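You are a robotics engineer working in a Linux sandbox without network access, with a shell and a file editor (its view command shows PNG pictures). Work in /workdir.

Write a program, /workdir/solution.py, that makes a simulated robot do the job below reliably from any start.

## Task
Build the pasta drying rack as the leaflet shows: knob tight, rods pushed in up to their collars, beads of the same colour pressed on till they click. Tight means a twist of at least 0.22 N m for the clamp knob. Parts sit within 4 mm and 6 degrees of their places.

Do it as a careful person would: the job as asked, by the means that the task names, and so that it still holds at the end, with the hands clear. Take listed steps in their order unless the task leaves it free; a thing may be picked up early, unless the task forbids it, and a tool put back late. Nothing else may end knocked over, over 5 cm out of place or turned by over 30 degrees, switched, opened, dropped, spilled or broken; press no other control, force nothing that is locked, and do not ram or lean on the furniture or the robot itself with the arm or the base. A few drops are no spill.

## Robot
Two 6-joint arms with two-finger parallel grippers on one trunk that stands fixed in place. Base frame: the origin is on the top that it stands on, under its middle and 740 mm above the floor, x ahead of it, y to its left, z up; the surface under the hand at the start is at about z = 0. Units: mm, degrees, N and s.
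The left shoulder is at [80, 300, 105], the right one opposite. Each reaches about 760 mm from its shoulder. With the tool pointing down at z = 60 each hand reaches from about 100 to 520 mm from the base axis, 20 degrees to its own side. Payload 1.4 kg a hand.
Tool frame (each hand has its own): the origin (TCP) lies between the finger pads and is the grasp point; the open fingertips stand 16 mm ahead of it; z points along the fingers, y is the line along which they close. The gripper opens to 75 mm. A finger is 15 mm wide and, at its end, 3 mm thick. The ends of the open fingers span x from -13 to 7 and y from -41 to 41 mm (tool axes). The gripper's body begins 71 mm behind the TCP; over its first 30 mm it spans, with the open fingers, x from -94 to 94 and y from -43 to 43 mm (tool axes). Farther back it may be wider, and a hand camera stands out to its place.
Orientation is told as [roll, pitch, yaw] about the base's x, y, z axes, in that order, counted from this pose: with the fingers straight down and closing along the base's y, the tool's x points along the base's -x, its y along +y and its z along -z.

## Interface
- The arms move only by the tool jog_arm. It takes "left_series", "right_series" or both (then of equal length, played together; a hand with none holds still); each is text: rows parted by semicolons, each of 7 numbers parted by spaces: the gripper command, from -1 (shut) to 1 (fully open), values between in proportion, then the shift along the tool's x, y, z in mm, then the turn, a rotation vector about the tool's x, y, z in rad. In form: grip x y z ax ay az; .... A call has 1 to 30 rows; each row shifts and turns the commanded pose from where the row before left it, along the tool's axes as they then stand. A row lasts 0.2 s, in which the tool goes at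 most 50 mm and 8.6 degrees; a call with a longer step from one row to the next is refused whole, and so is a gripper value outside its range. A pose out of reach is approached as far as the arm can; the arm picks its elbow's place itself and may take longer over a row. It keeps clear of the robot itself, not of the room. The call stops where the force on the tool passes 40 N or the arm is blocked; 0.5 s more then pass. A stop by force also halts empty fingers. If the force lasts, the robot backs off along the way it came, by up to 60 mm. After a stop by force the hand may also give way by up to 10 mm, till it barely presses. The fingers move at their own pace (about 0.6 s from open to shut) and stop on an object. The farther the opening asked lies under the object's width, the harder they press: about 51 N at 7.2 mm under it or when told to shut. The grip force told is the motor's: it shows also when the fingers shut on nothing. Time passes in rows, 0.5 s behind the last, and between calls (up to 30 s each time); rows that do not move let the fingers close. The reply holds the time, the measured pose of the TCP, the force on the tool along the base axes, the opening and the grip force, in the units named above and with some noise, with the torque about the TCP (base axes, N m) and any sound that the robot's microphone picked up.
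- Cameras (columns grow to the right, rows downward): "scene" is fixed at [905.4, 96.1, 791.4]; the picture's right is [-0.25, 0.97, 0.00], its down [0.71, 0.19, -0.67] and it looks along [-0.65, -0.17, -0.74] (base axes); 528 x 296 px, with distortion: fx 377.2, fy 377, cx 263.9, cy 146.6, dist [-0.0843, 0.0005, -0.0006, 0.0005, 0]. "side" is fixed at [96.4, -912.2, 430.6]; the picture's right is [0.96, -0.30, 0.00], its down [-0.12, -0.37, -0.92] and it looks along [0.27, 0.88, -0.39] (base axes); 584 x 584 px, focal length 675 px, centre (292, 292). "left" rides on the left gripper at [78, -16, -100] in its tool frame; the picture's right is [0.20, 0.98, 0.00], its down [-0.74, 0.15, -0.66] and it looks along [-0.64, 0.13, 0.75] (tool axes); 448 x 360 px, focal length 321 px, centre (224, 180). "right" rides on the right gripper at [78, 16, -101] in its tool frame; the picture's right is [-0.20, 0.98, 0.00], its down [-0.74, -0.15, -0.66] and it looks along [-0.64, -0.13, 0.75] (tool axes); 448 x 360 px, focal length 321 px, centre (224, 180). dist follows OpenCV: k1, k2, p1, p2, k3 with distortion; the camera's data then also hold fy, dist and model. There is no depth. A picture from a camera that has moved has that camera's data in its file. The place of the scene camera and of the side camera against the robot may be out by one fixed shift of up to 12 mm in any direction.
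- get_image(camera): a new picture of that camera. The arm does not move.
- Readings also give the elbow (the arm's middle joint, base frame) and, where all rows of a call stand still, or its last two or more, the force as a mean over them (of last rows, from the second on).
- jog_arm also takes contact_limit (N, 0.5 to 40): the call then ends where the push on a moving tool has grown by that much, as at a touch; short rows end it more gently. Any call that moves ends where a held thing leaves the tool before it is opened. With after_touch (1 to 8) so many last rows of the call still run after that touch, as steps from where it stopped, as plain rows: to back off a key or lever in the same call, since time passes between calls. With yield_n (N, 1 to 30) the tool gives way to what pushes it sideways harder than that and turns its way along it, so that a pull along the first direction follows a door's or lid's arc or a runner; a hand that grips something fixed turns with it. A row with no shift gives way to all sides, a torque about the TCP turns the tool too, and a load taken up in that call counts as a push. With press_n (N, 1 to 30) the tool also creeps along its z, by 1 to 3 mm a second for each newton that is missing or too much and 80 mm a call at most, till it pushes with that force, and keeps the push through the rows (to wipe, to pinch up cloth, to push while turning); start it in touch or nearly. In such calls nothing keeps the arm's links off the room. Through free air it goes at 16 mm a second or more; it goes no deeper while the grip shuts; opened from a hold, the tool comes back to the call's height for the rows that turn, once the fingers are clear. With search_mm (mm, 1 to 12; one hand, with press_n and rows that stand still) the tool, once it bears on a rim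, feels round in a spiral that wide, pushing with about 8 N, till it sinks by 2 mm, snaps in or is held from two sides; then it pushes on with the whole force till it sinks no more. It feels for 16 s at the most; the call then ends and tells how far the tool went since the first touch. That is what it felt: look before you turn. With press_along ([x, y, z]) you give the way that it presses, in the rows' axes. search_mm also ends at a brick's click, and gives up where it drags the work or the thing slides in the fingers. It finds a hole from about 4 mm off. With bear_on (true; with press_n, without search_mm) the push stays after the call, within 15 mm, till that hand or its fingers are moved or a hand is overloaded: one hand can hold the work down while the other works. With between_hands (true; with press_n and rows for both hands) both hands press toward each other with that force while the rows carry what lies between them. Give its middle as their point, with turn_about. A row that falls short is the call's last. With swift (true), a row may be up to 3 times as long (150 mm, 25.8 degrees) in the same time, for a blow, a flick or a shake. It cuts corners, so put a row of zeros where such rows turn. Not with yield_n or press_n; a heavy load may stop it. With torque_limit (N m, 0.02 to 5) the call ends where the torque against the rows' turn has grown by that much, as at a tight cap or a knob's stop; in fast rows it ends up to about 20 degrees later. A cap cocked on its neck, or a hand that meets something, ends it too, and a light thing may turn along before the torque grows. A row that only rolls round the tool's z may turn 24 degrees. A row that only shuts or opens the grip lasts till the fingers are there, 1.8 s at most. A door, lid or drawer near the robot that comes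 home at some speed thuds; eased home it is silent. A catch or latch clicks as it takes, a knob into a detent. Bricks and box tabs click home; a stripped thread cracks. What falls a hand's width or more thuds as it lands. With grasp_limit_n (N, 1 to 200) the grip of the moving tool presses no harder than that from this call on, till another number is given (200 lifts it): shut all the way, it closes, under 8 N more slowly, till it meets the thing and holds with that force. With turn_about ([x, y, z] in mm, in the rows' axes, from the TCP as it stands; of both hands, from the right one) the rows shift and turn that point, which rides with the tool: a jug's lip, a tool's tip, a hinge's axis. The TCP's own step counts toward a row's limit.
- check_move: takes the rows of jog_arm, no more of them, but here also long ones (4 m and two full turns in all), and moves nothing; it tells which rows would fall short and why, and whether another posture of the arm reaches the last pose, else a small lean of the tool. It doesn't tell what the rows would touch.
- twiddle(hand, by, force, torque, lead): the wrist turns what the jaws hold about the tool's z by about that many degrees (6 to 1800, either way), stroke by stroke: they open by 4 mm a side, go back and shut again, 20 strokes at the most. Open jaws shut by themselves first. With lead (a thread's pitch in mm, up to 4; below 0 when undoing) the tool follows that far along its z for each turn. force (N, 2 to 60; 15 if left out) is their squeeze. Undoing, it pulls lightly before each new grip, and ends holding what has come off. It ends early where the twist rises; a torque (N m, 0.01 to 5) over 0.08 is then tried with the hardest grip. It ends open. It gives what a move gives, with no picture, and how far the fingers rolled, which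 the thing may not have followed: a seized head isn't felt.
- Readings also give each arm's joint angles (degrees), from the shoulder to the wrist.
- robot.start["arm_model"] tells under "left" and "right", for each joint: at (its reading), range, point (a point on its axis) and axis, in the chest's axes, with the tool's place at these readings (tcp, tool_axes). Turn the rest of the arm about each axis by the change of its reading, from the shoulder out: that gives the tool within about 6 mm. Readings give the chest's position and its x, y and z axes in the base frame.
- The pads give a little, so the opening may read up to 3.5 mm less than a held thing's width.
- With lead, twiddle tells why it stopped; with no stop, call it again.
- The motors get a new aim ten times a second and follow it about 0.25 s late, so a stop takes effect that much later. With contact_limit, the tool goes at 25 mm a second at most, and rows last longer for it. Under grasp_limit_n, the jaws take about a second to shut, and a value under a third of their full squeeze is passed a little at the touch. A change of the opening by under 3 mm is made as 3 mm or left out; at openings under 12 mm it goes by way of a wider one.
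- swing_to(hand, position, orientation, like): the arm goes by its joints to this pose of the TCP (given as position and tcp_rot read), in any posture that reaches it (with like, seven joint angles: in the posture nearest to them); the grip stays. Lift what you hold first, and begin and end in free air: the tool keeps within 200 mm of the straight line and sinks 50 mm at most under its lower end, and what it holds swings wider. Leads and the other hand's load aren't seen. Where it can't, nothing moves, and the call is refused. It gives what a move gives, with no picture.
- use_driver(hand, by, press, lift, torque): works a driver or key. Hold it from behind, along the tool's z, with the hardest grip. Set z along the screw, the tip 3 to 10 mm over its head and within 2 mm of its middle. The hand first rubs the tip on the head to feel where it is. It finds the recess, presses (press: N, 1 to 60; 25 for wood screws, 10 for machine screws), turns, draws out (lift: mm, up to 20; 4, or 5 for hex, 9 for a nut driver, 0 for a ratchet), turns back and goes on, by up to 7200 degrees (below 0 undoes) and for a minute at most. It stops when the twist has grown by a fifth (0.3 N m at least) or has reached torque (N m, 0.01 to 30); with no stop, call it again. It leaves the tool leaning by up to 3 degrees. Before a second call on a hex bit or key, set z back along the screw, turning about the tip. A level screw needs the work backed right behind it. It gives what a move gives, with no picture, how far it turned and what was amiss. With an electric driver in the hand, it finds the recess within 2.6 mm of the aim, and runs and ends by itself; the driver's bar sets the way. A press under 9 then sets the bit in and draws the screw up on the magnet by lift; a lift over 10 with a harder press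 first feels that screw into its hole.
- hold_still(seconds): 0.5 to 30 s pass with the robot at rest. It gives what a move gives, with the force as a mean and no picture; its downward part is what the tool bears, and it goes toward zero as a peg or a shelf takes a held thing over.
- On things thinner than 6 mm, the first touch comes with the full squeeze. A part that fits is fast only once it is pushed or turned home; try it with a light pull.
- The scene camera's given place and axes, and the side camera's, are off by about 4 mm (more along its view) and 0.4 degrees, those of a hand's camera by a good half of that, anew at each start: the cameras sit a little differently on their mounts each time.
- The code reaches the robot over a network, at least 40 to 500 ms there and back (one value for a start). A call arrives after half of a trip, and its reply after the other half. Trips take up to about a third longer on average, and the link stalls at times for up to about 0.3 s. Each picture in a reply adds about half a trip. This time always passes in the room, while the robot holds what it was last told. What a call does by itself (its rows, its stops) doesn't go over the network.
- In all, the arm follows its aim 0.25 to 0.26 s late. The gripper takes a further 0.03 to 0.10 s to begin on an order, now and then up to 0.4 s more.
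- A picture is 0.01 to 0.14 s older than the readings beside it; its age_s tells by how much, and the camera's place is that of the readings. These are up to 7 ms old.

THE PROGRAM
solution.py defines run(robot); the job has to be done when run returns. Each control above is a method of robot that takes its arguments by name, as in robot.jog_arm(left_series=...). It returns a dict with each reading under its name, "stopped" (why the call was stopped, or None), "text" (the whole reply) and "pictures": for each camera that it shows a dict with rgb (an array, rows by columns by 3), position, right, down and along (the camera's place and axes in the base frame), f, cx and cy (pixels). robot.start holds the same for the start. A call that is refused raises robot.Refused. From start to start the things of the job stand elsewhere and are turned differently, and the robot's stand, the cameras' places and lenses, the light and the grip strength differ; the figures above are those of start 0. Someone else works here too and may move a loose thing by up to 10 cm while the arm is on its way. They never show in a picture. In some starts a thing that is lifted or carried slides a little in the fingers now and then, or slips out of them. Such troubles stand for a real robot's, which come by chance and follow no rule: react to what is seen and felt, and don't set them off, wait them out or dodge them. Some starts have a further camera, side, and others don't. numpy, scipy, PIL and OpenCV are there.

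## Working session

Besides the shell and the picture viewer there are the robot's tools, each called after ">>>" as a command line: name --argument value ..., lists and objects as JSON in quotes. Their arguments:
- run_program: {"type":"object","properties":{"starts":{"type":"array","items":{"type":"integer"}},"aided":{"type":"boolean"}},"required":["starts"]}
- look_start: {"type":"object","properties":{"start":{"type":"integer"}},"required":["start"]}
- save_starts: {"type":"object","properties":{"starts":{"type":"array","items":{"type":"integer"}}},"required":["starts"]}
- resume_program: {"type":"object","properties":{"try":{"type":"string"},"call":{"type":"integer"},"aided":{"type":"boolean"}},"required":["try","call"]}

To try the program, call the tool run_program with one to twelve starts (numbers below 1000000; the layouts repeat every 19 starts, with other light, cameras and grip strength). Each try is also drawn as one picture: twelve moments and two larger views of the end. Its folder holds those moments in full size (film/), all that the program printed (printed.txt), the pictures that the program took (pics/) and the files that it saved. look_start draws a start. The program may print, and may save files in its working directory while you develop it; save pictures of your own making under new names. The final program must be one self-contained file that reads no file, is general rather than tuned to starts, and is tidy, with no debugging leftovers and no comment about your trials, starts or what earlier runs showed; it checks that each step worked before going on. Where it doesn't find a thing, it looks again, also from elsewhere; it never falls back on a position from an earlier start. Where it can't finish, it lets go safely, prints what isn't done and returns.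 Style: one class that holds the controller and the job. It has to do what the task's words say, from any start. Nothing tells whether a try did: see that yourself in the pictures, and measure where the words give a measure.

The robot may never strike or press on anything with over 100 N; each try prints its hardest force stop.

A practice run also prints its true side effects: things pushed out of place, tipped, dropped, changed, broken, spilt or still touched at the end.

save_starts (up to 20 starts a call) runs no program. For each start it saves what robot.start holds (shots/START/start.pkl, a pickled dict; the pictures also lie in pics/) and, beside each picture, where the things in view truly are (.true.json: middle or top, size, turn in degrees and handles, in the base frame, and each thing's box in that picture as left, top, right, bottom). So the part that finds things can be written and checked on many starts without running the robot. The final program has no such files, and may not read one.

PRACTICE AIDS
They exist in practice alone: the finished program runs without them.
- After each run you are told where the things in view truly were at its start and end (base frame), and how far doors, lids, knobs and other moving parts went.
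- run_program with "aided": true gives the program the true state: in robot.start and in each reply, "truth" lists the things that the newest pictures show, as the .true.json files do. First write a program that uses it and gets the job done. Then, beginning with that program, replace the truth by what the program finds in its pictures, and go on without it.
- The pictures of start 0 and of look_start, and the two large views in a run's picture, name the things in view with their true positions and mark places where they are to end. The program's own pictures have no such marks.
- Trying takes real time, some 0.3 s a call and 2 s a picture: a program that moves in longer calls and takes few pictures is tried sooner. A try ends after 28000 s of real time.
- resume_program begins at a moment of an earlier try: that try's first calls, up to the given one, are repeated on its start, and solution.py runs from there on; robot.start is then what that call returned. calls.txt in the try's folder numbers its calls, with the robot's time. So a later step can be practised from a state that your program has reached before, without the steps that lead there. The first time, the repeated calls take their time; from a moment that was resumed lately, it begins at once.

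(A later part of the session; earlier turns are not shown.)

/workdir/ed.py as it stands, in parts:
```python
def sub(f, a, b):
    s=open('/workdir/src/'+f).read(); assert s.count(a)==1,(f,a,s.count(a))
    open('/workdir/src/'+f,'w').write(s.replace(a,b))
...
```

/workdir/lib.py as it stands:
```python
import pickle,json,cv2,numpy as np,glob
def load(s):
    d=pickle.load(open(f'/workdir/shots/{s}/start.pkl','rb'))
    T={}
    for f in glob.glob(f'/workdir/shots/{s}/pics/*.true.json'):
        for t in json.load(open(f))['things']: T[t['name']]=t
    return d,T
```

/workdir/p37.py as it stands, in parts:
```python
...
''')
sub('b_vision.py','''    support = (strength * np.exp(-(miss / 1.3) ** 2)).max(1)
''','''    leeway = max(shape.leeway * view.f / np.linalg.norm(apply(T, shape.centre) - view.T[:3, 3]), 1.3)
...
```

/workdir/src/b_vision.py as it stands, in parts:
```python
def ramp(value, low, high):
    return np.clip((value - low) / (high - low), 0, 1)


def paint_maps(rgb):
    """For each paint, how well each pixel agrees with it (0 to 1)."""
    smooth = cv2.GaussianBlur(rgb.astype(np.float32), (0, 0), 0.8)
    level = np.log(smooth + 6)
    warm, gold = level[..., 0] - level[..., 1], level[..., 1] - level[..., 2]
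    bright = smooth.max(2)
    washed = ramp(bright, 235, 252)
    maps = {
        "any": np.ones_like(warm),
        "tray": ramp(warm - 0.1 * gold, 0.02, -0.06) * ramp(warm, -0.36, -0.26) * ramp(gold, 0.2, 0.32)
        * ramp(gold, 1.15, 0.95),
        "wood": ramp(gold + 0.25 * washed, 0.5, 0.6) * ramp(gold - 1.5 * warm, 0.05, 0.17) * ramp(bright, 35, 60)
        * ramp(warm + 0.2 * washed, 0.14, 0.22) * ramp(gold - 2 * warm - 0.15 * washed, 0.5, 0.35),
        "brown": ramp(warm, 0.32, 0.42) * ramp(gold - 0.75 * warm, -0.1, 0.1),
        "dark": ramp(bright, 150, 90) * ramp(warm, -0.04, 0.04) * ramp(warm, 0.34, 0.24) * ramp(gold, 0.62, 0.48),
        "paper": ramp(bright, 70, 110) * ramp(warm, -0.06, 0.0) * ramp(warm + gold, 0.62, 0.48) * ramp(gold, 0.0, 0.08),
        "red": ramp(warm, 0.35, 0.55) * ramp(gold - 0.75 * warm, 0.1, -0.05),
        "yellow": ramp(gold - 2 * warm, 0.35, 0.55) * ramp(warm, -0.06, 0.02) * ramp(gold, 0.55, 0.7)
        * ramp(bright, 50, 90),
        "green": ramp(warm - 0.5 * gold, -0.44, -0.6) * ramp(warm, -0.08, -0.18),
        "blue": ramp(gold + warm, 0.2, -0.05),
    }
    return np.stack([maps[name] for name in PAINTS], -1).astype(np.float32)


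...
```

```bash
cd /workdir && cat src/j_job.py src/z_run.py; cat mk.sh; cat devh.py
```

```text
    # ------------------------------------------------------------ the job

    def rack_trouble(self, base, hands, limit):
        """How awkward the rest of the job is with the base at a pose, if one of the hands fits the beam; infinite over the limit."""
        obstacles = [(self.things[name].shape, self.place(name)) for name in ("leaflet", "mast") if self.known(name)]
        post = base @ SEATS["post"].local
        beam, total = post @ SEATS["beam"].local, 0
        parents = {"red rod": beam, "red bead": beam @ SEATS["red rod"].local, "blue rod": beam,
                   "blue bead": beam @ SEATS["blue rod"].local, "beam": post}
        for name, parent in parents.items():
            kind, least = kind_of(name), limit - total
            for (rank, grasp), hand in product(enumerate(kind.grasps), hands if name == "beam" else kind.hands):
                least = min(least, 0.7 * rank + self.best_seat(hand, name, grasp, least - 0.7 * rank, parent, obstacles)[0])
            total += least
            if total >= limit - 1e-6:
                return np.inf
        return total

    def slide_way(self, goal):
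        """Poses of the base, from where it is to a goal, along which it touches nothing; or None."""
        start, shape = self.place("base"), self.things["base"].shape
        others = self.solids(["base", *self.fitted])

        def room(T):
            return min(gap_between((shape, shifted(T, -2 * Z)), body, 10) for body in others)

        least = min(room(start), 6) - 0.5
        for corner in (blend(start, goal, 0.5), pose(goal[:3, 3], start[:3, :3]), pose(start[:3, 3], goal[:3, :3])):
            way = paced([start, corner, goal], 15)
            if room(goal) > 7 and all(room(T) > least for T in way):
                return way
        return None

    def best_base_way(self):
        """The way to a place where both hands can work on the rack; empty if the base is well enough where it is."""
        start, hands = self.place("base"), {hand for hand, _ in self.takes_of("beam")} or HANDS
        if np.isfinite(self.rack_trouble(start, hands, GOOD_RACK)):
            return []
        goals = [flat(x, y, 0, yaw) for x, y, yaw in grid(range(230, 400, 20), range(-90, 31, 20), range(-10, 26, 7))]
        best = (3 * GOOD_RACK, [])
        for effort, i in sorted((size_of(offset(start, goal)) @ (0.03, 0.05), i) for i, goal in enumerate(goals)):
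            if effort + EASIEST_RACK > best[0]:
                break
            way = self.slide_way(goals[i])
            if way:
                best = min(best, (effort + self.rack_trouble(goals[i], hands, best[0] - effort), way),
                           key=lambda choice: choice[0])
        return best[1]

    def drag_base(self, way):
        """Takes the post and slides the base along as much of a way as one grasp allows."""
        kind, post, best = kind_of("post"), self.things["post"].local, (0, 0, None, None)
        for hand, same, (rank, grasp) in product(HANDS, kind.sames, enumerate(kind.grasps)):
            obstacles, cost, count = self.obstacles(hand, ["post", "base", OTHER[hand]]), 0, 0
            if self.trouble(hand, [self.place("post") @ same @ grasp @ pose(-APPROACH * Z)], obstacles, 60) < 8:
                for T in way:
                    cost = max(cost, strain(self.arms[hand], T @ post @ same @ grasp)
                               + self.trouble(hand, [T @ post @ same @ grasp], obstacles, 60))
                    if cost > 8:
                        break
                    count += 1
            best = max(best, (count, -cost - rank, hand, same @ grasp), key=lambda choice: choice[:2])
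        count, _, hand, grasp = best
        need(count, "no hand can move the base")
        self.grip(hand, "post", grasp)
        held = inv(self.place("base")) @ self.place(hand)
        for first in range(0, count, 4):
            part = way[first:min(first + 4, count)]
            step = part[-1][:3, 3] - (self.place(hand) @ inv(held))[:3, 3]
            force = DRAG_FORCE * unit(step * (1, 1, 0)) * min(np.linalg.norm(step) / 20, 1) * (first + 4 < count)
            self.drive({hand: self.commands(hand, [T @ held for T in part], 8, force, point=inv(held)[:3, 3])})
        T = self.place(hand) @ inv(held)
        self.put_lying("base", flat(*T[:2, 3], 0, yaw_of(T)), 4, 3)
        self.release(hand)
        self.see_or_lose(hand, "post")

    def place_base(self):
        """Slides the base, where that is needed, till its length points away from the robot and there is room round it."""
        for _ in range(4):
            self.locate("base")
            if abs(wrap(yaw_of(self.place("base")) - 10)) > 90:
                self.put_lying("base", self.place("base") @ flat(0, 0, 0, 180), 2, 1)
            way = self.best_base_way()
            if not way or (size_of(offset(way[0], way[-1])) < (15, 6)).all():
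                return
            self.drag_base(way)

    def fit_beam(self):
        if "beam" not in self.fitted and "beam" not in self.holdings():
            self.locate("beam")
            self.place_base()
        self.fit("beam")

    def start_knob(self):
        """Sets the knob on the stud."""
        if "knob" not in self.fitted:
            hand, local = self.insert("knob")
            self.move(hand, self.tool_at("knob", local, KNOB_TRAVEL), 5, -SEATS["knob"].force * Z)
            self.release(hand, KNOB_TRAVEL)

    def knob_tool(self, yaw):
        return flat(*self.place("knob")[:3, 3], yaw) @ kind_of("knob").grasps[0]

    def knob_stroke(self):
        """The hand with the widest stroke on the knob, and the stroke's compass directions, clockwise."""
        strokes = []
        for hand, arm in self.arms.items():
            obstacles = self.obstacles(hand, [OTHER[hand], "post", "disc", "knob"])
            yaws = bearing(arm, self.place("knob")[:3, 3]) + np.arange(55, -56, -10)
            free = [self.trouble(hand, [self.knob_tool(yaw)], obstacles, 50) < 3 for yaw in yaws]
            strokes += [(hand, [yaw for yaw, _ in run]) for good, run in groupby(zip(yaws, free), lambda entry: entry[1]) if good]
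        need(strokes, "no hand can turn the knob")
        return max(strokes, key=lambda stroke: len(stroke[1]))

    def twist_on_knob(self, hand, reply):
        lever = (self.place(hand) - self.place("knob"))[:3, 3] / 1000
        return reply[hand + "_moment"][2] + np.cross(lever, self.arms[hand].force)[2]

    def swivel(self, hand, yaw, pace=45.0, force=(0, 0, 0), **options):
        """Turns the tool about the knob's axis to a compass direction."""
        turns = yaw + np.linspace(wrap(heading_of(self.place(hand)) - yaw), 0, 12)
        return self.drive({hand: self.commands(hand, [self.knob_tool(turn) for turn in turns], pace, force)}, **options)

    def wring(self, hand, yaws):
        """Turns the knob on in small steps, through one stroke at the most. Tells whether it is tight."""
        for yaw in np.arange(yaws[0] - 4, yaws[-1], -4):
            reply = self.move(hand, self.knob_tool(yaw), 20, -5 * Z)
            if self.twist_on_knob(hand, reply) > TIGHT and self.twist_on_knob(hand, self.pause(hand, 3)) > TIGHT:
                return True
        return False

    def tighten_knob(self):
        """Turns the knob down stroke by stroke, and from the first resistance on in small steps till it is tight."""
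        self.start_knob()
        self.renew_rack()
        hand, yaws = self.knob_stroke()
        knob, middle, snug, tight = self.things["knob"], np.mean(yaws), False, False
        self.make_room(hand)
        self.set_gap(hand, 48)
        need(self.travel(hand, self.knob_tool(middle) @ pose(-40 * Z)), "there is no way to the knob")
        for stroke in range(45):
            if stroke % 4 == 0 or snug:
                self.loosen("knob", doubt((0, 0, 0.7), 0))
                self.see_or_lose(hand, "knob")
            self.weigh(hand)
            if stroke == 0:
                self.move(hand, self.knob_tool(middle), 10)
            self.swivel(hand, yaws[0])
            self.settle(hand, self.knob_tool(yaws[0]), within=1.5, tries=1)
            self.set_gap(hand, 0)
            need(abs(self.arms[hand].gap - kind_of("knob").widths[0]) < 3, "the jaws missed the knob")
            if snug:
                tight = self.wring(hand, yaws)
            else:
                snug = not self.swivel(hand, yaws[-1], 40, -3 * Z * (stroke < 5), torque_limit=0.3)["done"]
            sunk = wrap(yaws[0] - heading_of(self.place(hand))) / 360 * KNOB_PITCH
            knob.local = shifted(knob.local, -min(sunk, max(self.short_of_seat("knob"), 0)) * Z)
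            if snug or stroke < 5:
                self.move(hand, self.place(hand))
            self.set_gap(hand, 48)
            if tight:
                break
        self.swivel(hand, middle)
        self.move(hand, self.place(hand) @ pose(-40 * Z), 10)
        need(tight, "the knob does not get tight")
        need(self.is_home("knob"), "the knob is stuck above the disc")

    def press_bead(self, name, rod):
        """Presses the bead and its rod together, one in each hand, till it clicks; without a click it must bear a light pull."""
        way, tools = self.place(rod)[:3, 1], {hand: self.place(hand) for hand in HANDS}
        points = {"left": self.things[name].local[:3, 3], "right": np.zeros(3)}
        for force in (3, 7, *range(11, SEATS[name].force + 1, 3), -4):
            reply = self.drive({hand: self.commands(hand, [tools[hand]], 5, sign * force * way, point=points[hand])
                                for hand, sign in (("left", -1), ("right", 1))})
            if re.search("click|snap", str(reply.get("heard"))) or force < 0 and self.near_seat(name, 2, 3):
                self.fitted.add(name)
            strayed = max(size_of(offset(tools[hand], self.place(hand)))[0] for hand in HANDS) > 18
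            if name in self.fitted or strayed or not reply["done"]:
                break
        self.drive({hand: self.commands(hand, [tools[hand] if force > 0 else self.place(hand)], 8) for hand in HANDS})
        need(name in self.fitted, f"the {name} did not click")

    def fit_bead(self, name):
        rod = SEATS[name].parent
        if name not in self.fitted:
            hand, local = self.bring(name)
            steady = self.take_hold(rod, STEADYING)
            self.enter(hand, name, local)
            self.press_bead(name, rod)
            self.release(hand)
            self.push_home(*steady)

    def put_down(self):
        """Lays down whatever the hands still hold; it then has to be looked for anew."""
        for name in self.holdings():
            self.lay_anew(name, list(product(HANDS, kind_of(name).holds)))
            self.things[name].lost = True

    def give_up(self):
        self.recover()
        self.put_down()

    def attempt(self, step, *arguments):
        """Tries a step several times, from other sides and in tighter postures. Tells whether it has worked."""
        for count, self.swerve in enumerate((0, 0, 20, -20, 35, -35, 10, -10, 0, 25)):
            self.guard = SELF_GUARDS[count > 1]
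            try:
                if count:
                    self.recover()
                if count in (3, 6):
                    self.put_down()
                step(*arguments)
                return True
            except (RuntimeError, self.robot.Refused) as error:
                print("Trouble:", error)
        return False

    def build(self):
        rods, beads = ([f"{colour} {kind}" for colour in COLOURS] for kind in ("rod", "bead"))
        steps = [("finding the parts", self.survey), ("post", self.fit, "post"), ("beam", self.fit_beam),
                 ("disc", self.fit, "disc"), ("knob", self.start_knob), ("tightening the knob", self.tighten_knob),
                 *((rod, self.fit, rod) for rod in rods), *((bead, self.fit_bead, bead) for bead in beads),
                 *((f"last check of the {rod}", self.fit, rod) for rod in rods)]
        while steps and self.attempt(*steps[0][1:]):
            del steps[0]
        if steps:
            print("Not done:", ", ".join(step[0] for step in steps))
            self.attempt(self.give_up)
        for hand in HANDS:
            self.attempt(self.park, hand)


def run(robot):
    RackBuilder(robot).build()
#!/bin/bash
# mk.sh            -> final program;  mk.sh dev [script.py] -> with logging harness
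cd /workdir; cat src/[a-z]_*.py > solution.py
if [ "$1" = dev ]; then cat devh.py >> solution.py; [ -n "$2" ] && cat "$2" >> solution.py; fi
python3 -m py_compile solution.py && wc -l solution.py


# ======================= DEV HARNESS =======================
import pickle, time, traceback, os
np.set_printoptions(linewidth=200, suppress=True, precision=2)
class Rec:
    def __init__(s, robot, n0=0):
        s.r = robot; s.start = robot.start; s.Refused = robot.Refused; s.calls = []; s.n = n0; s.truth = {}; s.t = 0; s.see(robot.start)
    def see(s, r):
        tr = r.get('truth') or []
        if isinstance(tr, dict): tr = tr['things']
        for t in tr: s.truth[t['name']] = dict(t, n=s.n)
        s.t = r.get('time', s.t)
    def __getattr__(s, k):
        f = getattr(s.r, k)
        def call(**kw):
            r = f(**kw); s.n += 1; s.see(r); s.calls.append((s.n, k, kw, dict(r))); return r
        return call
LOG = None
def say(*a):
    global LOG
    if LOG is None: LOG = open('log.txt', 'w')
    print(*a, file=LOG, flush=True)
def fmt(T): return '%s y%.1f t%.1f' % (T[:3, 3].round(1), yaw_of(T), angle(T[:3, 2], Z))
_fit = fit_edges; FITS = []
def fit_edges(*a, **k):
    f = _fit(*a, **k); FITS.append(f); return f
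class Dev(RackBuilder):
    marks = {}
    def picture(s, hand):
        v = super().picture(hand); v.n = s.robot.n; say('#%d t%.0f PIC %s' % (v.n, s.robot.t, hand)); return v
    def track(s, view, name, *a, **k):
        FITS.clear(); T0 = inv(view.T) @ s.place(name); W0 = s.place(name); r = super().track(view, name, *a, **k)
        F = [f for f in FITS if f]
        if F:
            f = max(F, key=lambda f: f.match * f.count ** .3); o = offset(W0, f.T)
            s.marks.setdefault(getattr(view, 'n', 0), []).append((name, r, f.edges.pixels.astype(np.float32), f.support.astype(np.float32)))
            if name not in ('tray', 'holder') or not r or np.abs(o[:3]).max() > 2:
                say('    %-12s %s m%.2f n%d d%s %s -> %s' % (name, r, f.match, f.count, o[:3].round(1), np.degrees(o[3:]).round(1), fmt(s.place(name))))
        return r
    def judge(s, views, name, T, give):
        r = super().judge(views, name, T, give); s.worths.append((round(float(r[0]), 2), T[:3, 3].round().astype(int).tolist(), round(yaw_of(T)), round(angle(T[:3, 2], Z)))); return r
    def advance(s, hand, name, local, probe, aside):
        a = s.off_seat(name); r = super().advance(hand, name, local, probe, aside); say('   ADV', name, probe, r, 'aside', np.round(aside + np.zeros(3), 1), 'from', a.round(1), 'to', s.off_seat(name).round(1)); return r
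    def rub(s, hand, name, force, reach=0):
        a = s.off_seat(name); super().rub(hand, name, force, reach); say('   RUB', name, force, 'from', a.round(1), 'to', s.off_seat(name).round(1))
    def lay_anew(s, name, gives):
        t = time.process_time(); say('   LAY ANEW', name); super().lay_anew(name, gives); say('   LAID', name, fmt(s.place(name)), 'cpu %.0f' % (time.process_time() - t))
    def find(s, view, name, *a, **k):
        t = time.time(); s.worths = []; r = super().find(view, name, *a, **k); say('   find', name, r, '%.1fs' % (time.time() - t), sorted(s.worths)[::-1][:4]); return r
    def drive(s, ways, **o):
        p0 = {h: s.arms[h].true[:3, 3] for h in ways}; r = super().drive(ways, **o)
        known = ('time', 'left', 'right', 'chest')
        extra = [l[:110] for l in r['text'].split('\n') if not l.startswith(known) or 'reach' in l or ' hand' in l]
        for h, poses in ways.items():
            a = s.arms[h]
            say('#%d t%.0f %s %dr %s d%s at%s dq%s F%s M%s g%.1f %s' % (s.robot.n, s.robot.t, h[0], len(poses), {k: np.round(v, 2).tolist() for k, v in o.items()} or '', (a.true[:3, 3] - p0[h]).round(1), a.true[:3, 3].round(1),
                (s.aimed(h) - a.q).round(1), a.force, r[h + '_moment'], a.gap, ' | '.join(extra)))
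        return r
    def truth(s, *names):
        for k, v in s.robot.truth.items():
            if any(all(w in k for w in n.split()) for n in names) and 'holder' not in k: say('      TRUTH', k, v['centre'], 'yaw', v['yaw'], 'tilt', v['tilt'], v['foot_top_z'], '@%d' % v['n'])
    def attempt(s, step, *a):
        tag = '_'.join([step.__name__, *map(str, a)])
        if step.__name__ == 'fit' and 'red bead' in s.fitted: tag = 'check_' + a[0]
        if tag in s.__dict__.setdefault('passed', []): return True
        s.mark(tag); say('=== STEP', tag, 't%.0f cpu%.0f' % (s.robot.t, time.process_time()), time.strftime('%H:%M:%S')); r = super().attempt(step, *a)
        say('=== END', tag, r); s.compare(); s.dump()
        if r: s.passed.append(tag)
        if tag == STOP: raise SystemExit
        return r
    def recover(s):
        say('=== RECOVER'); s.compare(); return super().recover()
    def compare(s):
        o = []
        for k, v in s.robot.truth.items():
            if k in TRUE_NAMES and v['n'] > s.__dict__.get('compared', -1) and s.things[TRUE_NAMES[k]].local is not None:
                n = TRUE_NAMES[k]; e = apply(s.place(n), s.things[n].shape.centre)
                key = (v['centre'], v['yaw'], v['tilt'])
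                if s.__dict__.setdefault('told', {}).get(n) != key or np.abs(e - v['centre']).max() > 3.5:
                    o.append('%s %s y%.0f t%.0f e%s' % (n, np.round(v['centre']).astype(int), v['yaw'], v['tilt'], (e - v['centre']).round().astype(int)))
                s.told[n] = key
        s.compared = s.robot.n; say('      TRUTH', ' | '.join(o))
    def mark(s, tag):
        if not CKS: return
        d = {k: v for k, v in s.__dict__.items() if k != 'robot'}
        pickle.dump((s.robot.n, d), open('ck_%s.pkl' % tag.replace(' ', '_'), 'wb')); say('=== CHECKPOINT', tag, s.robot.n)
    def dump(s):
        for c in s.robot.calls:
            for p in c[3].get('pictures', {}).values():
                if 'rgb' in p and not KEEP: p['jpg'] = cv2.imencode('.jpg', p.pop('rgb'), [1, 95])[1]
        pickle.dump(dict(start=s.robot.start, calls=s.robot.calls, marks=s.marks), open('log.pkl', 'wb'))
def upgrade(c):
    c.__dict__.setdefault("guard", 26); c.__dict__.setdefault("swerve", 0)
    for a in c.arms.values():
        a.__dict__.setdefault('width', 0)
        for l in a.links: l.guard = ARM_GUARD
    c.__dict__.setdefault('fitted', set())
    for n, t in c.things.items():
        w = n.split(); f = globals().get(w[-1] + '_shape')
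        if f: t.shape = f(*w[:-1])
        elif w[-1] == 'fingers': t.shape = finger_outline()
        t.shape.__dict__.setdefault('guard', 0); t.shape.__dict__.setdefault('leeway', .3); t.shape.__dict__.setdefault('bored', False); t.__dict__.setdefault('misses', 0)
def run(robot):
    if RESUME:
        n, d = pickle.load(open(RESUME, 'rb')); c = Dev.__new__(Dev); c.__dict__.update(d); c.robot = Rec(robot, n)
        if 'left_position' in robot.start: c.read(robot.start)
        c.marks = {}; upgrade(c)
    else: c = Dev(Rec(robot))
    try: script(c)
    except BaseException: say(traceback.format_exc()); print(traceback.format_exc()[-700:])
    c.dump(); print('calls', c.robot.n, 'pics', sum(k[1] == 'get_image' for k in c.robot.calls), 'cpu %.0f' % time.process_time())
KEEP = False; RESUME = None; CKS = True; STOP = None
TRUE_NAMES = {'pasta rack base': 'base', 'pasta rack post': 'post', 'pasta rack beam': 'beam', 'clamp disc': 'disc', 'clamp knob': 'knob',
              **{c + ' drying rod': c + ' rod' for c in HOLES}, **{c + ' end bead': c + ' bead' for c in HOLES}}
_need = need
def need(condition, complaint):
    if not condition: say('!!! FAIL', complaint)
    _need(condition, complaint)
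def script(c): c.build()
```

```bash
cd /workdir && python3 - <<'E'
from ed import *
sub('b_vision.py','''        "dark": ramp(bright, 150, 90) * ramp(warm, -0.04, 0.04) * ramp(warm, 0.34, 0.24) * ramp(gold, 0.62, 0.48),
''','''        "dark": np.maximum(ramp(bright, 64, 44) * ramp(warm, 0.5, 0.4), ramp(bright, 155, 105) * ramp(warm, -0.05, 0.03)
                           * ramp(warm + gold + 0.005 * bright, 1.16, 1.04)),
''')
E
grep -n -A1 '"dark": ' src/b_vision.py; cat ed.py; cat t43.py; cat sbench.py; cat sbf.py; cat lg.sh
```

```text
20:        "dark": np.maximum(ramp(bright, 64, 44) * ramp(warm, 0.5, 0.4), ramp(bright, 155, 105) * ramp(warm, -0.05, 0.03)
21-                           * ramp(warm + gold + 0.005 * bright, 1.16, 1.04)),
def sub(f, a, b):
    s=open('/workdir/src/'+f).read(); assert s.count(a)==1,(f,a,s.count(a))
    open('/workdir/src/'+f,'w').write(s.replace(a,b))
def cut(f, a, b, new):
    s=open('/workdir/src/'+f).read(); i=s.index(a); j=s.index(b,i) if b else len(s)
    open('/workdir/src/'+f,'w').write(s[:i]+new+s[j:])
# t43.py run start ckpt upto names... : replays readings+pictures from a checkpoint, looking at the names
from sbench import *
import off
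d=rundir(sys.argv[1],sys.argv[2]); L=pickle.load(open(d+'/log.pkl','rb'))
n0,dd=pickle.load(open(d+'/ck_%s.pkl'%sys.argv[3],'rb')); c=Dev.__new__(Dev); c.__dict__.update(dd); upgrade(c); st=Stub(L['start']); c.robot=Rec(st,n0); c.marks={}
for n,kk,kw,r in L['calls'][n0:int(sys.argv[4])]:
    if kk=='jog_arm': c.read(r); c.robot.n+=1
    elif kw['camera']!='scene':
        for p in r['pictures'].values():
            if 'jpg' in p: p['rgb']=cv2.imdecode(p['jpg'],1)
        st.next=r; t=time.time()
        try: c.look(kw['camera'],*sys.argv[5:])
        except RuntimeError as e: print(e)
        print('%.1fs'%(time.time()-t))
# survey bench: python3 sbench.py make | run [names]
from off import *
import off
def make():
    for d in sorted(glob.glob('runs/*')):
        if not os.path.exists(d+'/log.txt'): continue
        t=open(d+'/log.txt').read()
        if 'STEP survey' not in t or os.path.exists('sb/%s.pkl'%d[5:]): continue
        m=re.search(r'CHECKPOINT fit_post (\d+)',t)
        if not m: continue
        L=pickle.load(open(d+'/log.pkl','rb')); L['calls']=L['calls'][:int(m[1])]; L.pop('marks')
        pickle.dump(L,open('sb/%s.pkl'%d[5:],'wb'))
class Stub:
    Refused=RuntimeError
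    def __init__(s,start): s.start=start
    def get_image(s,**k): return s.next
def load_survey(f):
    L=pickle.load(open(f,'rb')); st=Stub(L['start']); c=Dev(Rec(st)); shots=[]; V={h:[] for h in HANDS}
    for n,k,kw,r in L['calls']:
        for p in r.get('pictures',{}).values():
            if 'jpg' in p: p['rgb']=cv2.imdecode(p['jpg'],1)
        if k=='jog_arm':
            c.read(r); c.robot.see(r)
        else:
            st.next=r
            if kw['camera']=='scene': shots.append(c.scene_shot())
            else: V[kw['camera']].append(c.picture(kw['camera']))
    ov=new_view(patched(shots)); ov.camera,ov.hand,ov.bodies='scene camera',None,[]
    return c,ov,{h:V[h][:3] for h in HANDS},V['right'][3:6],V['left'][3:6],truth_poses(c.robot.truth)
if __name__=='__main__':
    if sys.argv[1]=='make': make(); sys.exit()
    off.LOG=sys.stdout if os.environ.get('V') else open('/dev/null','w')
    for f in sorted(glob.glob('sb/*.pkl'))[int(os.environ.get('P',0))::int(os.environ.get('N',1))]:
        if sys.argv[2:] and not any(a in f for a in sys.argv[2:]): continue
        c,ov,views,rods,parts,T=load_survey(f); t=time.process_time()
        c.take_bearings(ov,views); c.put('post','tray',pose(TRAY_POCKET),doubt(0,0)); c.things['post'].lost=True; k=''; c.find_parts(rods,parts,[ov]+views['left'])
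        print(f[3:-4],k,'%.0fs'%(time.process_time()-t),errors(c,T),flush=True)
import sys,re
for l in sys.stdin:
    p=l.split(' | '); o=[p[0]]
    for q in p[1:]:
        m=re.search(r'\[(.*)\] (.*)',q)
        if not m or max(abs(int(x)) for x in m[1].split())>4 or (abs(float(m[2]))>4 and 'rod' not in q and 'bead' not in q): o.append(q.strip())
    print(' | '.join(o))
#!/bin/bash
# lg.sh run [start] [from-pattern]
d=$(ls -d runs/$(printf %03d $1)_start${2:-*} | head -1)
sed -n "/${3:-.}/,\$p" $d/log.txt | grep -v -E "^(left|right|chest|time)[_ :]" | sed 's/  */ /g; s/\[ /[/g; s/ \]/]/g' | cut -c1-${W:-260}
```

```bash
cd /workdir && W=170 ./lg.sh 37 104 'find|FAIL|STEP|LAID|LAY' | sed -n 1,140p
```

```text
(no output)
```

```bash
cd /workdir && ./lg.sh 37 104 | grep -E 'find|FAIL|STEP|LAID|LAY' | cut -c1-190 | sed -n 1,110p; cat off.py
```

```text
=== STEP survey t0 cpu2 02:32:00
 find base True 5.3s [(0.86, [259, -31, 0], 6, 0), (0.86, [259, -31, 0], 6, 0), (0.86, [259, -31, 0], 6, 0), (0.86, [259, -31, 0], 6, 0)]
 find tray True 2.5s [(0.57, [340, 201, 0], -2, 0), (0.57, [340, 201, 0], -2, 0), (0.57, [340, 201, 0], -2, 0), (0.57, [340, 201, 0], -2, 0)]
 find holder True 3.1s [(0.68, [356, -316, 0], 0, 0), (0.68, [349, -317, 0], 4, 0), (0.68, [349, -317, 0], 4, 0), (0.68, [349, -317, 0], 4, 0)]
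 find leaflet True 22.5s [(0.87, [474, -40, 0], 0, 0), (0.87, [474, -40, 0], 0, 0), (0.87, [474, -40, 0], 0, 0), (0.87, [474, -40, 0], 0, 0)]
 find red rod True 16.8s [(0.65, [319, -322, 29], 4, 0), (0.65, [319, -326, 29], 4, 0), (0.65, [318, -325, 29], 4, 0), (0.65, [318, -325, 29], 4, 0)]
 find yellow rod True 19.1s [(0.74, [371, -326, 29], 4, 0), (0.74, [368, -321, 29], 4, 0), (0.74, [368, -321, 29], 4, 0), (0.74, [368, -321, 29], 4, 0)]
 find green rod True 18.2s [(0.76, [419, -318, 29], 4, 0), (0.76, [419, -318, 29], 4, 0), (0.76, [419, -318, 29], 4, 0), (0.76, [419, -318, 29], 1, 0)]
 find blue rod True 15.1s [(0.73, [271, -326, 29], 4, 0), (0.73, [271, -330, 29], 1, 0), (0.73, [268, -327, 29], 4, 0), (0.73, [268, -327, 29], 4, 0)]
 find beam True 90.2s [(0.75, [317, 143, 29], 174, 0), (0.75, [314, 141, 29], 173, 0), (0.75, [314, 141, 29], 173, 0), (0.75, [314, 141, 29], 173, 0)]
 find red bead True 21.5s [(0.67, [246, 210, 26], 0, 0), (0.67, [246, 210, 26], 0, 0), (0.67, [246, 210, 26], 0, 0), (0.66, [246, 211, 26], -2, 0)]
 find yellow bead True 24.1s [(0.57, [302, 210, 26], 0, 0), (0.57, [302, 206, 26], 0, 0), (0.57, [302, 206, 26], 0, 0), (0.57, [301, 209, 26], -3, 0)]
 find green bead True 11.8s [(0.74, [250, 286, 26], 0, 0), (0.74, [250, 286, 26], 0, 0), (0.74, [249, 286, 26], 1, 0), (0.74, [249, 286, 26], 1, 0)]
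 find blue bead True 17.6s [(0.82, [306, 283, 26], 0, 0), (0.82, [303, 283, 26], 0, 0), (0.82, [303, 283, 26], 0, 0), (0.82, [303, 283, 26], 0, 0)]
 find disc True 8.6s [(0.82, [357, 283, 16], 0, 0), (0.81, [357, 282, 16], 0, 0), (0.81, [357, 282, 16], 0, 0), (0.81, [357, 282, 16], 0, 0)]
 find knob False 7.4s [(0.36, [349, 283, 16], 0, 0), (0.35, [349, 283, 16], 0, 0), (0.35, [349, 283, 16], 0, 0), (0.28, [294, 71, 16], 0, 0)]
 find post True 16.1s [(0.83, [419, 280, 4], 0, 0), (0.83, [419, 280, 4], 0, 0), (0.83, [416, 280, 4], -2, 0), (0.83, [416, 280, 4], -2, 0)]
=== STEP fit_post t70 cpu69 02:38:33
=== STEP fit_beam t148 cpu75 02:40:46
 LAY ANEW beam
 LAID beam [419.3 195.3 29.] y90.3 t0.0 cpu 2
=== STEP fit_disc t317 cpu102 02:44:38
=== STEP start_knob t366 cpu108 02:45:38
 find knob False 7.3s [(0.23, [328, 72, 9], -150, 70), (0.22, [244, 210, 46], 0, 180), (0.2, [330, 72, 16], -150, 90), (0.2, [248, 84, 32], -30, 90)]
 find knob False 7.6s [(0.35, [254, 68, 16], 30, 90), (0.33, [255, 70, 16], 31, 90), (0.33, [255, 70, 16], 31, 90), (0.27, [250, 84, 32], -30, 90)]
 find knob False 4.9s [(0.16, [444, 194, 32], 60, 90), (0.14, [198, 282, 30], 0, 180), (0.13, [290, 210, 16], 0, 0), (0.12, [440, 222, 32], -30, 90)]
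 find knob False 7.0s [(0.26, [448, 104, 30], 0, 180), (0.24, [562, 186, 30], 0, 180), (0.21, [448, 166, 16], 0, 0), (0.16, [574, 186, 9], 180, 70)]
 find knob False 4.7s [(0.32, [510, 170, 16], 0, 90), (0.31, [528, 164, 9], 8, 70), (0.29, [522, 166, 9], 0, 70), (0.28, [526, 165, 9], 7, 70)]
 find knob False 7.1s [(0.28, [230, 65, 16], 169, 90), (0.28, [230, 65, 16], 169, 90), (0.28, [228, 65, 16], 168, 90), (0.28, [214, 84, 9], -90, 70)]
 find knob False 7.2s [(0.29, [238, -30, 30], 0, 0), (0.25, [416, 52, 30], 0, 180), (0.21, [400, 64, 9], -60, 70), (0.11, [408, 52, 0], 0, 0)]
 find knob False 6.0s [(0.32, [60, 210, 9], 180, 70), (0.25, [214, 282, 0], 0, 0), (0.23, [218, 290, 46], 0, 180), (0.23, [206, 254, 16], 0, 0)]
 find knob True 8.1s [(0.52, [440, 92, 9], -120, 70), (0.52, [438, 95, 9], -119, 70), (0.51, [450, 84, 9], -150, 70), (0.51, [448, 85, 9], -156, 70)]
 find knob False 1.1s [(0.3, [447, 86, 9], -156, 70), (0.3, [446, 84, 9], -150, 70), (0.29, [442, 96, 9], -120, 70), (0.29, [440, 98, 16], -122, 90)]
 find knob False 6.4s [(0.31, [281, 576, 9], -147, 70), (0.31, [281, 575, 9], -147, 70), (0.31, [281, 575, 9], -147, 70), (0.31, [278, 574, 9], -150, 70)]
 find knob False 8.3s [(0.42, [162, -86, 0], 0, 0), (0.31, [166, -82, 30], 0, 180), (0.23, [148, -62, 16], -60, 90), (0.22, [140, -54, 30], 0, 180)]
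 find knob False 6.6s [(0.3, [562, 234, 9], 180, 70), (0.3, [542, 254, 9], -90, 70), (0.27, [530, 238, 30], 0, 180), (0.24, [530, 254, 16], -60, 90)]
 find knob False 5.2s [(0.22, [454, 594, 16], -120, 90), (0.22, [432, 594, 16], -30, 90), (0.21, [454, 598, 16], -115, 90), (0.21, [454, 598, 16], -115, 90)]
 find knob False 6.2s [(0.33, [530, 254, 16], -60, 90), (0.3, [676, 348, 9], -90, 70), (0.29, [550, 254, 9], -120, 70), (0.28, [542, 214, 9], 90, 70)]
 find knob False 6.2s [(0.25, [154, 586, 16], 30, 90), (0.25, [40, 562, 9], -30, 70), (0.22, [294, 554, 16], 150, 90), (0.2, [178, 562, 9], -90, 70)]
 find knob False 4.7s [(0.0, [732, -50, 0], 0, 0), (0.0, [688, -54, 9], 0, 70), (0.0, [684, -54, 30], 0, 180), (0.0, [652, 124, 16], -150, 90)]
 find knob False 7.5s [(0.29, [242, -244, 0], 0, 0), (0.29, [238, -224, 8], 0, 0), (0.1, [282, -78, 46], 60, 90), (0.0, [448, -224, 16], 0, 90)]
 find knob False 7.4s [(0.21, [436, -224, 0], 0, 0), (0.15, [372, -260, 8], 0, 0), (0.13, [448, -82, 30], 0, 180), (0.11, [384, -248, 38], 0, 180)]
 find knob False 5.6s [(0.38, [701, 362, 9], 179, 70), (0.38, [700, 362, 9], 179, 70), (0.38, [700, 362, 9], 179, 70), (0.38, [696, 360, 9], 180, 70)]
 find knob False 13.1s [(0.36, [238, -196, 0], 0, 0), (0.25, [84, -264, 9], -120, 70), (0.23, [76, -280, 30], 0, 180), (0.2, [234, -188, 38], 0, 180)]
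 find knob False 7.7s [(0.0, [748, -14, 0], 0, 0), (0.0, [732, -22, 30], 0, 180), (0.0, [700, -224, 9], 180, 70), (0.0, [672, -220, 30], 0, 180)]
 find knob False 10.0s [(0.32, [412, -216, 8], 0, 0), (0.28, [440, -228, 16], 120, 90), (0.26, [436, -208, 17], -150, 70), (0.25, [242, -268, 8], 0, 0)]
 find knob False 12.8s [(0.32, [412, -402, 8], 0, 0), (0.26, [376, -426, 38], 0, 180), (0.22, [372, -264, 8], 0, 0), (0.2, [392, -256, 38], 0, 180)]
 find knob False 20.9s [(0.24, [290, -330, 8], 0, 0), (0.17, [218, -244, 30], 0, 180), (0.17, [40, -220, 30], 0, 180), (0.12, [214, -272, 0], 0, 0)]
 find knob False 10.3s [(0.23, [612, -236, 9], 0, 70), (0.19, [644, -378, 0], 0, 0), (0.1, [514, -268, 30], 0, 180), (0.05, [652, -374, 30], 0, 180)]
 find knob False 19.9s [(0.26, [250, -378, 8], 0, 0), (0.2, [364, -422, 24], 90, 90), (0.2, [278, -516, 9], -60, 70), (0.17, [384, -382, 17], -120, 70)]
 find knob False 15.2s [(0.2, [392, -402, 8], 0, 0), (0.14, [450, -532, 0], 0, 0), (0.1, [510, -406, 9], 0, 70), (0.09, [408, -382, 38], 0, 180)]
 find knob False 23.8s [(0.3, [258, -418, 0], 0, 0), (0.3, [258, -434, 8], 0, 0), (0.15, [258, -418, 38], 0, 180), (0.15, [56, -378, 0], 0, 0)]
 find knob False 16.1s [(0.22, [684, -414, 30], 0, 180), (0.21, [684, -390, 9], 180, 70), (0.13, [640, -390, 16], 0, 90), (0.12, [656, -394, 9], 150, 70)]
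!!! FAIL the knob is nowhere to be seen
 find knob False 17.1s [(0.33, [552, 218, 9], 120, 70), (0.26, [544, 214, 16], 90, 90), (0.15, [438, 48, 0], 0, 0), (0.14, [438, 130, 46], 0, 180)]
 find knob False 27.1s [(0.3, [554, 182, 30], 0, 180), (0.21, [478, 76, 9], 120, 70), (0.18, [448, 166, 16], 0, 0), (0.16, [436, 60, 0], 0, 0)]
 find knob False 15.9s [(0.38, [454, 72, 16], 180, 90), (0.38, [454, 72, 9], 180, 70), (0.34, [432, 80, 30], 0, 180), (0.32, [412, 64, 16], 30, 90)]
 find knob False 14.3s [(0.3, [262, 68, 9], 30, 70), (0.29, [278, 64, 0], 0, 0), (0.23, [262, 104, 25], -90, 70), (0.23, [262, 72, 16], -30, 90)]
 find knob False 10.4s [(0.15, [522, 182, 30], 0, 180), (0.07, [668, 222, 30], 0, 180), (0.04, [486, 186, 0], 0, 0), (0.0, [740, 20, 9], -30, 70)]
 find knob False 30.2s [(0.28, [242, -26, 30], 0, 0), (0.27, [420, 56, 9], -150, 70), (0.24, [420, 56, 16], -150, 90), (0.24, [396, 64, 9], -60, 70)]
 find knob False 8.8s [(0.0, [684, -54, 30], 0, 180), (0.0, [680, -58, 0], 0, 0), (0.0, [664, -58, 9], 0, 70), (0.0, [660, 128, 30], 0, 180)]
 find knob False 12.1s [(0.27, [514, 166, 9], 0, 70), (0.26, [517, 164, 9], 6, 70), (0.26, [517, 164, 9], 6, 70), (0.23, [466, 182, 16], 0, 90)]
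 find knob False 17.1s [(0.27, [428, -220, 8], 0, 0), (0.24, [436, -220, 0], 0, 0), (0.14, [436, -98, 0], 0, 0), (0.1, [436, -220, 38], 0, 180)]
 find knob False 10.2s [(0.2, [198, 282, 30], 0, 180), (0.13, [440, 186, 32], 60, 90), (0.12, [440, 222, 32], -30, 90), (0.12, [290, 210, 16], 0, 0)]
 find knob False 10.7s [(0.3, [530, 258, 16], -60, 90), (0.29, [700, 332, 16], 180, 90), (0.29, [668, 324, 9], 30, 70), (0.29, [550, 254, 9], -120, 70)]
 find knob False 16.1s [(0.35, [238, -232, 8], 0, 0), (0.3, [242, -240, 0], 0, 0), (0.29, [440, -228, 8], 0, 0), (0.09, [436, -228, 38], 0, 180)]
 find knob False 14.7s [(0.0, [736, -18, 30], 0, 180), (0.0, [736, -18, 9], -150, 70), (0.0, [688, -212, 16], -150, 90), (0.0, [668, -216, 30], 0, 180)]
 find knob False 19.1s [(0.45, [282, 92, 9], -90, 70), (0.45, [280, 93, 9], -96, 70), (0.45, [280, 93, 9], -96, 70), (0.45, [279, 93, 9], -96, 70)]
 find knob False 15.7s [(0.44, [158, -86, 0], 0, 0), (0.29, [206, -2, 46], -60, 90), (0.21, [140, -50, 30], 0, 180), (0.15, [136, -54, 0], 0, 0)]
 find knob False 13.4s [(0.23, [450, 590, 30], 0, 180), (0.23, [432, 598, 9], -30, 70), (0.22, [454, 594, 16], 90, 90), (0.22, [424, 312, 0], 0, 0)]
 find knob False 11.1s [(0.21, [206, 254, 16], 0, 0), (0.2, [214, 282, 46], 0, 180), (0.19, [230, 336, 16], 60, 90), (0.17, [84, 210, 0], 0, 0)]
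 find knob False 15.4s [(0.34, [170, -94, 9], 150, 70), (0.33, [150, -90, 9], 0, 70), (0.31, [150, -90, 16], 0, 90), (0.24, [238, -244, 38], 0, 180)]
 find knob False 9.4s [(0.24, [372, -264, 8], 0, 0), (0.23, [424, -422, 38], 0, 180), (0.21, [400, -398, 8], 0, 0), (0.19, [392, -256, 38], 0, 180)]
 find knob False 14.8s [(0.29, [278, 582, 16], -120, 90), (0.24, [278, 582, 9], -120, 70), (0.24, [254, 578, 9], -60, 70), (0.21, [266, 562, 0], 0, 0)]
 find knob False 12.8s [(0.34, [696, 364, 9], 180, 70), (0.33, [701, 361, 9], 178, 70), (0.33, [700, 362, 9], 179, 70), (0.33, [700, 362, 9], 179, 70)]
 find knob False 15.1s [(0.34, [440, -204, 16], -120, 90), (0.27, [436, -228, 17], 150, 70), (0.25, [348, -248, 8], 0, 0), (0.24, [242, -272, 8], 0, 0)]
 find knob False 13.9s [(0.11, [514, -268, 30], 0, 180), (0.09, [506, -272, 0], 0, 0), (0.07, [648, -370, 0], 0, 0), (0.0, [684, -366, 16], -30, 90)]
 find knob False 8.7s [(0.25, [250, 554, 16], 30, 90), (0.24, [286, 562, 9], 180, 70), (0.24, [250, 562, 9], 0, 70), (0.21, [68, 388, 16], -30, 90)]
 find knob False 10.2s [(0.3, [294, -334, 8], 0, 0), (0.19, [84, -212, 0], 0, 0), (0.16, [230, -192, 8], 0, 0), (0.16, [218, -228, 30], 0, 180)]
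 find knob False 10.2s [(0.17, [396, -414, 8], 0, 0), (0.14, [450, -528, 0], 0, 0), (0.13, [470, -532, 16], 180, 90), (0.12, [408, -374, 38], 0, 180)]
 find knob False 10.0s [(0.24, [364, -422, 17], 90, 70), (0.23, [376, -382, 17], -120, 70), (0.17, [298, -418, 8], 0, 0), (0.14, [376, -414, 24], 120, 90)]
 find knob False 9.3s [(0.29, [692, -390, 9], 180, 70), (0.24, [676, -390, 30], 0, 180), (0.24, [644, -390, 16], 0, 90), (0.23, [664, -390, 0], 0, 0)]
 find knob False 11.2s [(0.32, [258, -418, 0], 0, 0), (0.29, [258, -434, 8], 0, 0), (0.16, [56, -374, 0], 0, 0), (0.14, [258, -414, 38], 0, 180)]
!!! FAIL the knob is nowhere to be seen
 find knob False 13.1s [(0.45, [552, 218, 9], 120, 70), (0.27, [532, 222, 16], 60, 90), (0.25, [430, 60, 0], 0, 0), (0.21, [512, 214, 30], 0, 180)]
 find knob False 13.1s [(0.21, [448, 84, 16], 0, 0), (0.18, [444, 76, 46], 0, 180), (0.16, [448, 158, 16], 0, 0), (0.16, [436, 150, 46], 0, 180)]
 find knob False 15.0s [(0.42, [450, 100, 16], 120, 90), (0.37, [440, 140, 16], -90, 90), (0.36, [440, 136, 9], -90, 70), (0.3, [450, 136, 9], -120, 70)]
 find knob False 11.2s [(0.36, [316, 76, 30], 0, 180), (0.35, [315, 74, 30], 0, 180), (0.35, [315, 74, 30], 0, 180), (0.33, [282, 48, 16], 90, 90)]
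 find knob True 8.9s [(0.66, [540, 235, 30], 0, 180), (0.66, [540, 235, 30], 0, 180), (0.66, [540, 235, 30], 0, 180), (0.66, [538, 238, 30], 0, 180)]
 find knob False 1.2s [(0.32, [542, 205, 16], 30, 90), (0.32, [540, 206, 16], 32, 90), (0.32, [540, 206, 16], 32, 90), (0.32, [540, 206, 16], 32, 90)]
 find knob False 13.5s [(0.35, [250, -30, 30], 0, 0), (0.18, [384, -2, 0], 0, 0), (0.14, [388, 44, 30], 0, 180), (0.04, [242, 56, 39], -120, 70)]
 find knob False 8.4s [(0.18, [450, 64, 30], 0, 180), (0.0, [740, 0, 0], 0, 0), (0.0, [704, -26, 0], 0, 0), (0.0, [696, -22, 30], 0, 180)]
 find knob False 8.5s [(0.23, [534, 238, 16], -56, 90), (0.23, [534, 238, 16], -56, 90), (0.22, [534, 238, 16], -55, 90), (0.22, [534, 238, 16], -60, 90)]
 find knob False 12.4s [(0.24, [428, -82, 9], 0, 70), (0.19, [432, -228, 8], 0, 0), (0.15, [444, -86, 30], 0, 180), (0.15, [396, -224, 38], 0, 180)]
 find knob False 8.5s [(0.26, [444, 178, 32], 60, 90), (0.2, [198, 282, 30], 0, 180), (0.17, [436, 218, 25], -60, 70), (0.15, [448, 202, 46], 0, 180)]
 find knob False 8.5s [(0.36, [546, 238, 30], 0, 180), (0.34, [522, 246, 16], -30, 90), (0.32, [558, 246, 9], -150, 70), (0.3, [542, 234, 0], 0, 0)]
 find knob False 8.4s [(0.32, [416, -228, 8], 0, 0), (0.29, [440, -220, 16], -120, 90), (0.26, [270, -232, 8], 0, 0), (0.24, [428, -240, 30], 0, 180)]
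 find knob False 8.1s [(0.0, [708, -200, 9], 180, 70), (0.0, [704, -212, 16], 150, 90), (0.0, [696, -184, 16], -120, 90), (0.0, [680, -196, 30], 0, 180)]
 find knob False 12.7s [(0.46, [290, 93, 9], -86, 70), (0.46, [290, 93, 9], -87, 70), (0.46, [290, 93, 9], -87, 70), (0.41, [294, 92, 9], -90, 70)]
 find knob False 12.0s [(0.43, [162, -86, 0], 0, 0), (0.29, [158, -98, 30], 0, 0), (0.22, [162, -82, 30], 0, 180), (0.11, [140, -46, 0], 0, 0)]
 find knob False 8.8s [(0.28, [530, 566, 30], 0, 180), (0.26, [376, 550, 16], 30, 90), (0.23, [396, 566, 30], 0, 180), (0.23, [380, 570, 9], -30, 70)]
 find knob False 9.0s [(0.37, [84, 368, 16], -90, 90), (0.37, [84, 344, 0], 0, 0), (0.34, [84, 332, 9], 90, 70), (0.33, [84, 368, 9], -90, 70)]
 find knob False 13.3s [(0.24, [150, -86, 0], 0, 0), (0.21, [140, -86, 9], 30, 70), (0.2, [162, -296, 0], 0, 0), (0.2, [154, -102, 16], 90, 90)]
 find knob False 8.8s [(0.25, [400, -402, 8], 0, 0), (0.15, [458, -200, 9], 0, 70), (0.14, [448, -236, 30], 0, 180), (0.12, [440, -240, 38], 0, 180)]
 find knob False 9.4s [(0.35, [440, 550, 16], 30, 90), (0.31, [388, 578, 16], 150, 90), (0.3, [440, 550, 9], 30, 70), (0.28, [436, 558, 16], -60, 90)]
 find knob False 8.2s [(0.33, [676, 367, 9], 95, 70), (0.33, [676, 367, 9], 93, 70), (0.33, [676, 367, 9], 93, 70), (0.33, [676, 364, 9], 90, 70)]
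 find knob False 8.7s [(0.37, [444, -232, 9], 150, 70), (0.33, [290, -240, 8], 0, 0), (0.32, [304, -252, 24], 150, 90), (0.29, [300, -224, 24], -120, 90)]
 find knob False 6.4s [(0.16, [684, -402, 30], 0, 180), (0.12, [648, -358, 9], -30, 70), (0.1, [668, -386, 16], 120, 90), (0.04, [680, -358, 16], -150, 90)]
 find knob False 7.4s [(0.18, [84, 376, 0], 0, 0), (0.14, [80, 380, 30], 0, 180), (0.0, [242, 530, 0], 0, 0), (0.0, [234, 530, 30], 0, 180)]
 find knob False 8.1s [(0.29, [258, -292, 38], 0, 180), (0.24, [294, -322, 8], 0, 0), (0.16, [214, -228, 30], 0, 180), (0.14, [286, -152, 0], 0, 0)]
# offline: load the whole source + harness, replay recorded calls
import sys,glob,pickle,os
for _f in sorted(glob.glob('/workdir/src/[a-y]_*.py')): globals().setdefault('_src',[]).append(open(_f).read())
exec(compile(''.join(_src)+open('/workdir/devh.py').read(),'src','exec'))
from mont import mont
from lib import load
from dev import draw,rundir,tpose
from shapes_dev import NAMES
LOG=sys.stdout; CKS=False
def runlog(n,st=None):
    L=pickle.load(open(rundir(n,st)+'/log.pkl','rb'))
    for c in L['calls']:
        for p in c[3].get('pictures',{}).values():
            if 'jpg' in p: p['rgb']=cv2.imdecode(p['jpg'],1)
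    return L
class Replay:
    Refused=RuntimeError
    def __init__(s,L): s.start=L['start']; s.it=iter(L['calls']); s.fake=not any(c[2].get('camera')=='scene' for c in L['calls'])
    def __getattr__(s,k):
        def call(**kw):
            if kw.get('camera')=='scene' and s.fake: return s.start
            c=next(s.it); assert c[1]==k,(c[0],c[1],k); return c[3]
        return call
def truth_poses(t):
    o={NAMES[n][0]:tpose(v,NAMES[n][2],NAMES[n][1]) for n,v in t.items() if n in NAMES}
    if 'pasta drying rack leaflet' in t: o['leaflet']=tpose(t['pasta drying rack leaflet'],0,90)@pose((-96.5,0,0))
    return o
def overlay(L,n,marks=None,scale=1,crop=None,gamma=.7):
    c=[c for c in L['calls'] if c[0]==n][0]; cam=c[2]['camera']; v=SimpleNamespace(rgb=c[3]['pictures'][cam]['rgb']); it=[]
    for name,ok,px,sup in (L['marks'] if marks is None else marks).get(n,[]):
        it+=[(px[sup>.25],(255,0,0) if ok else (255,255,0)),(px[sup<=.25],(0,0,255))]
    im=draw(v,it,scale,crop,gamma,cam in HANDS); cv2.putText(im,'%d %s'%(n,cam),(4,16),0,.55,(0,255,255),2); return im
def ck(n,tag,st=None):
    k,d=pickle.load(open(rundir(n,st)+'/ck_%s.pkl'%tag,'rb')); c=Dev.__new__(Dev); c.__dict__.update(d); upgrade(c); return c
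def errors(c,T):
    o=[]
    for n,P in T.items():
        if not c.known(n): o.append(n+' MISSING'); continue
        per=1 if n in('disc','knob') else 180 if n in ('base','post') else 360
        o.append('%s %s %.0f'%(n,(c.place(n)-P)[:3,3].round().astype(int),wrap(yaw_of(c.place(n))-yaw_of(P),per)))
    return ' | '.join(o)
```

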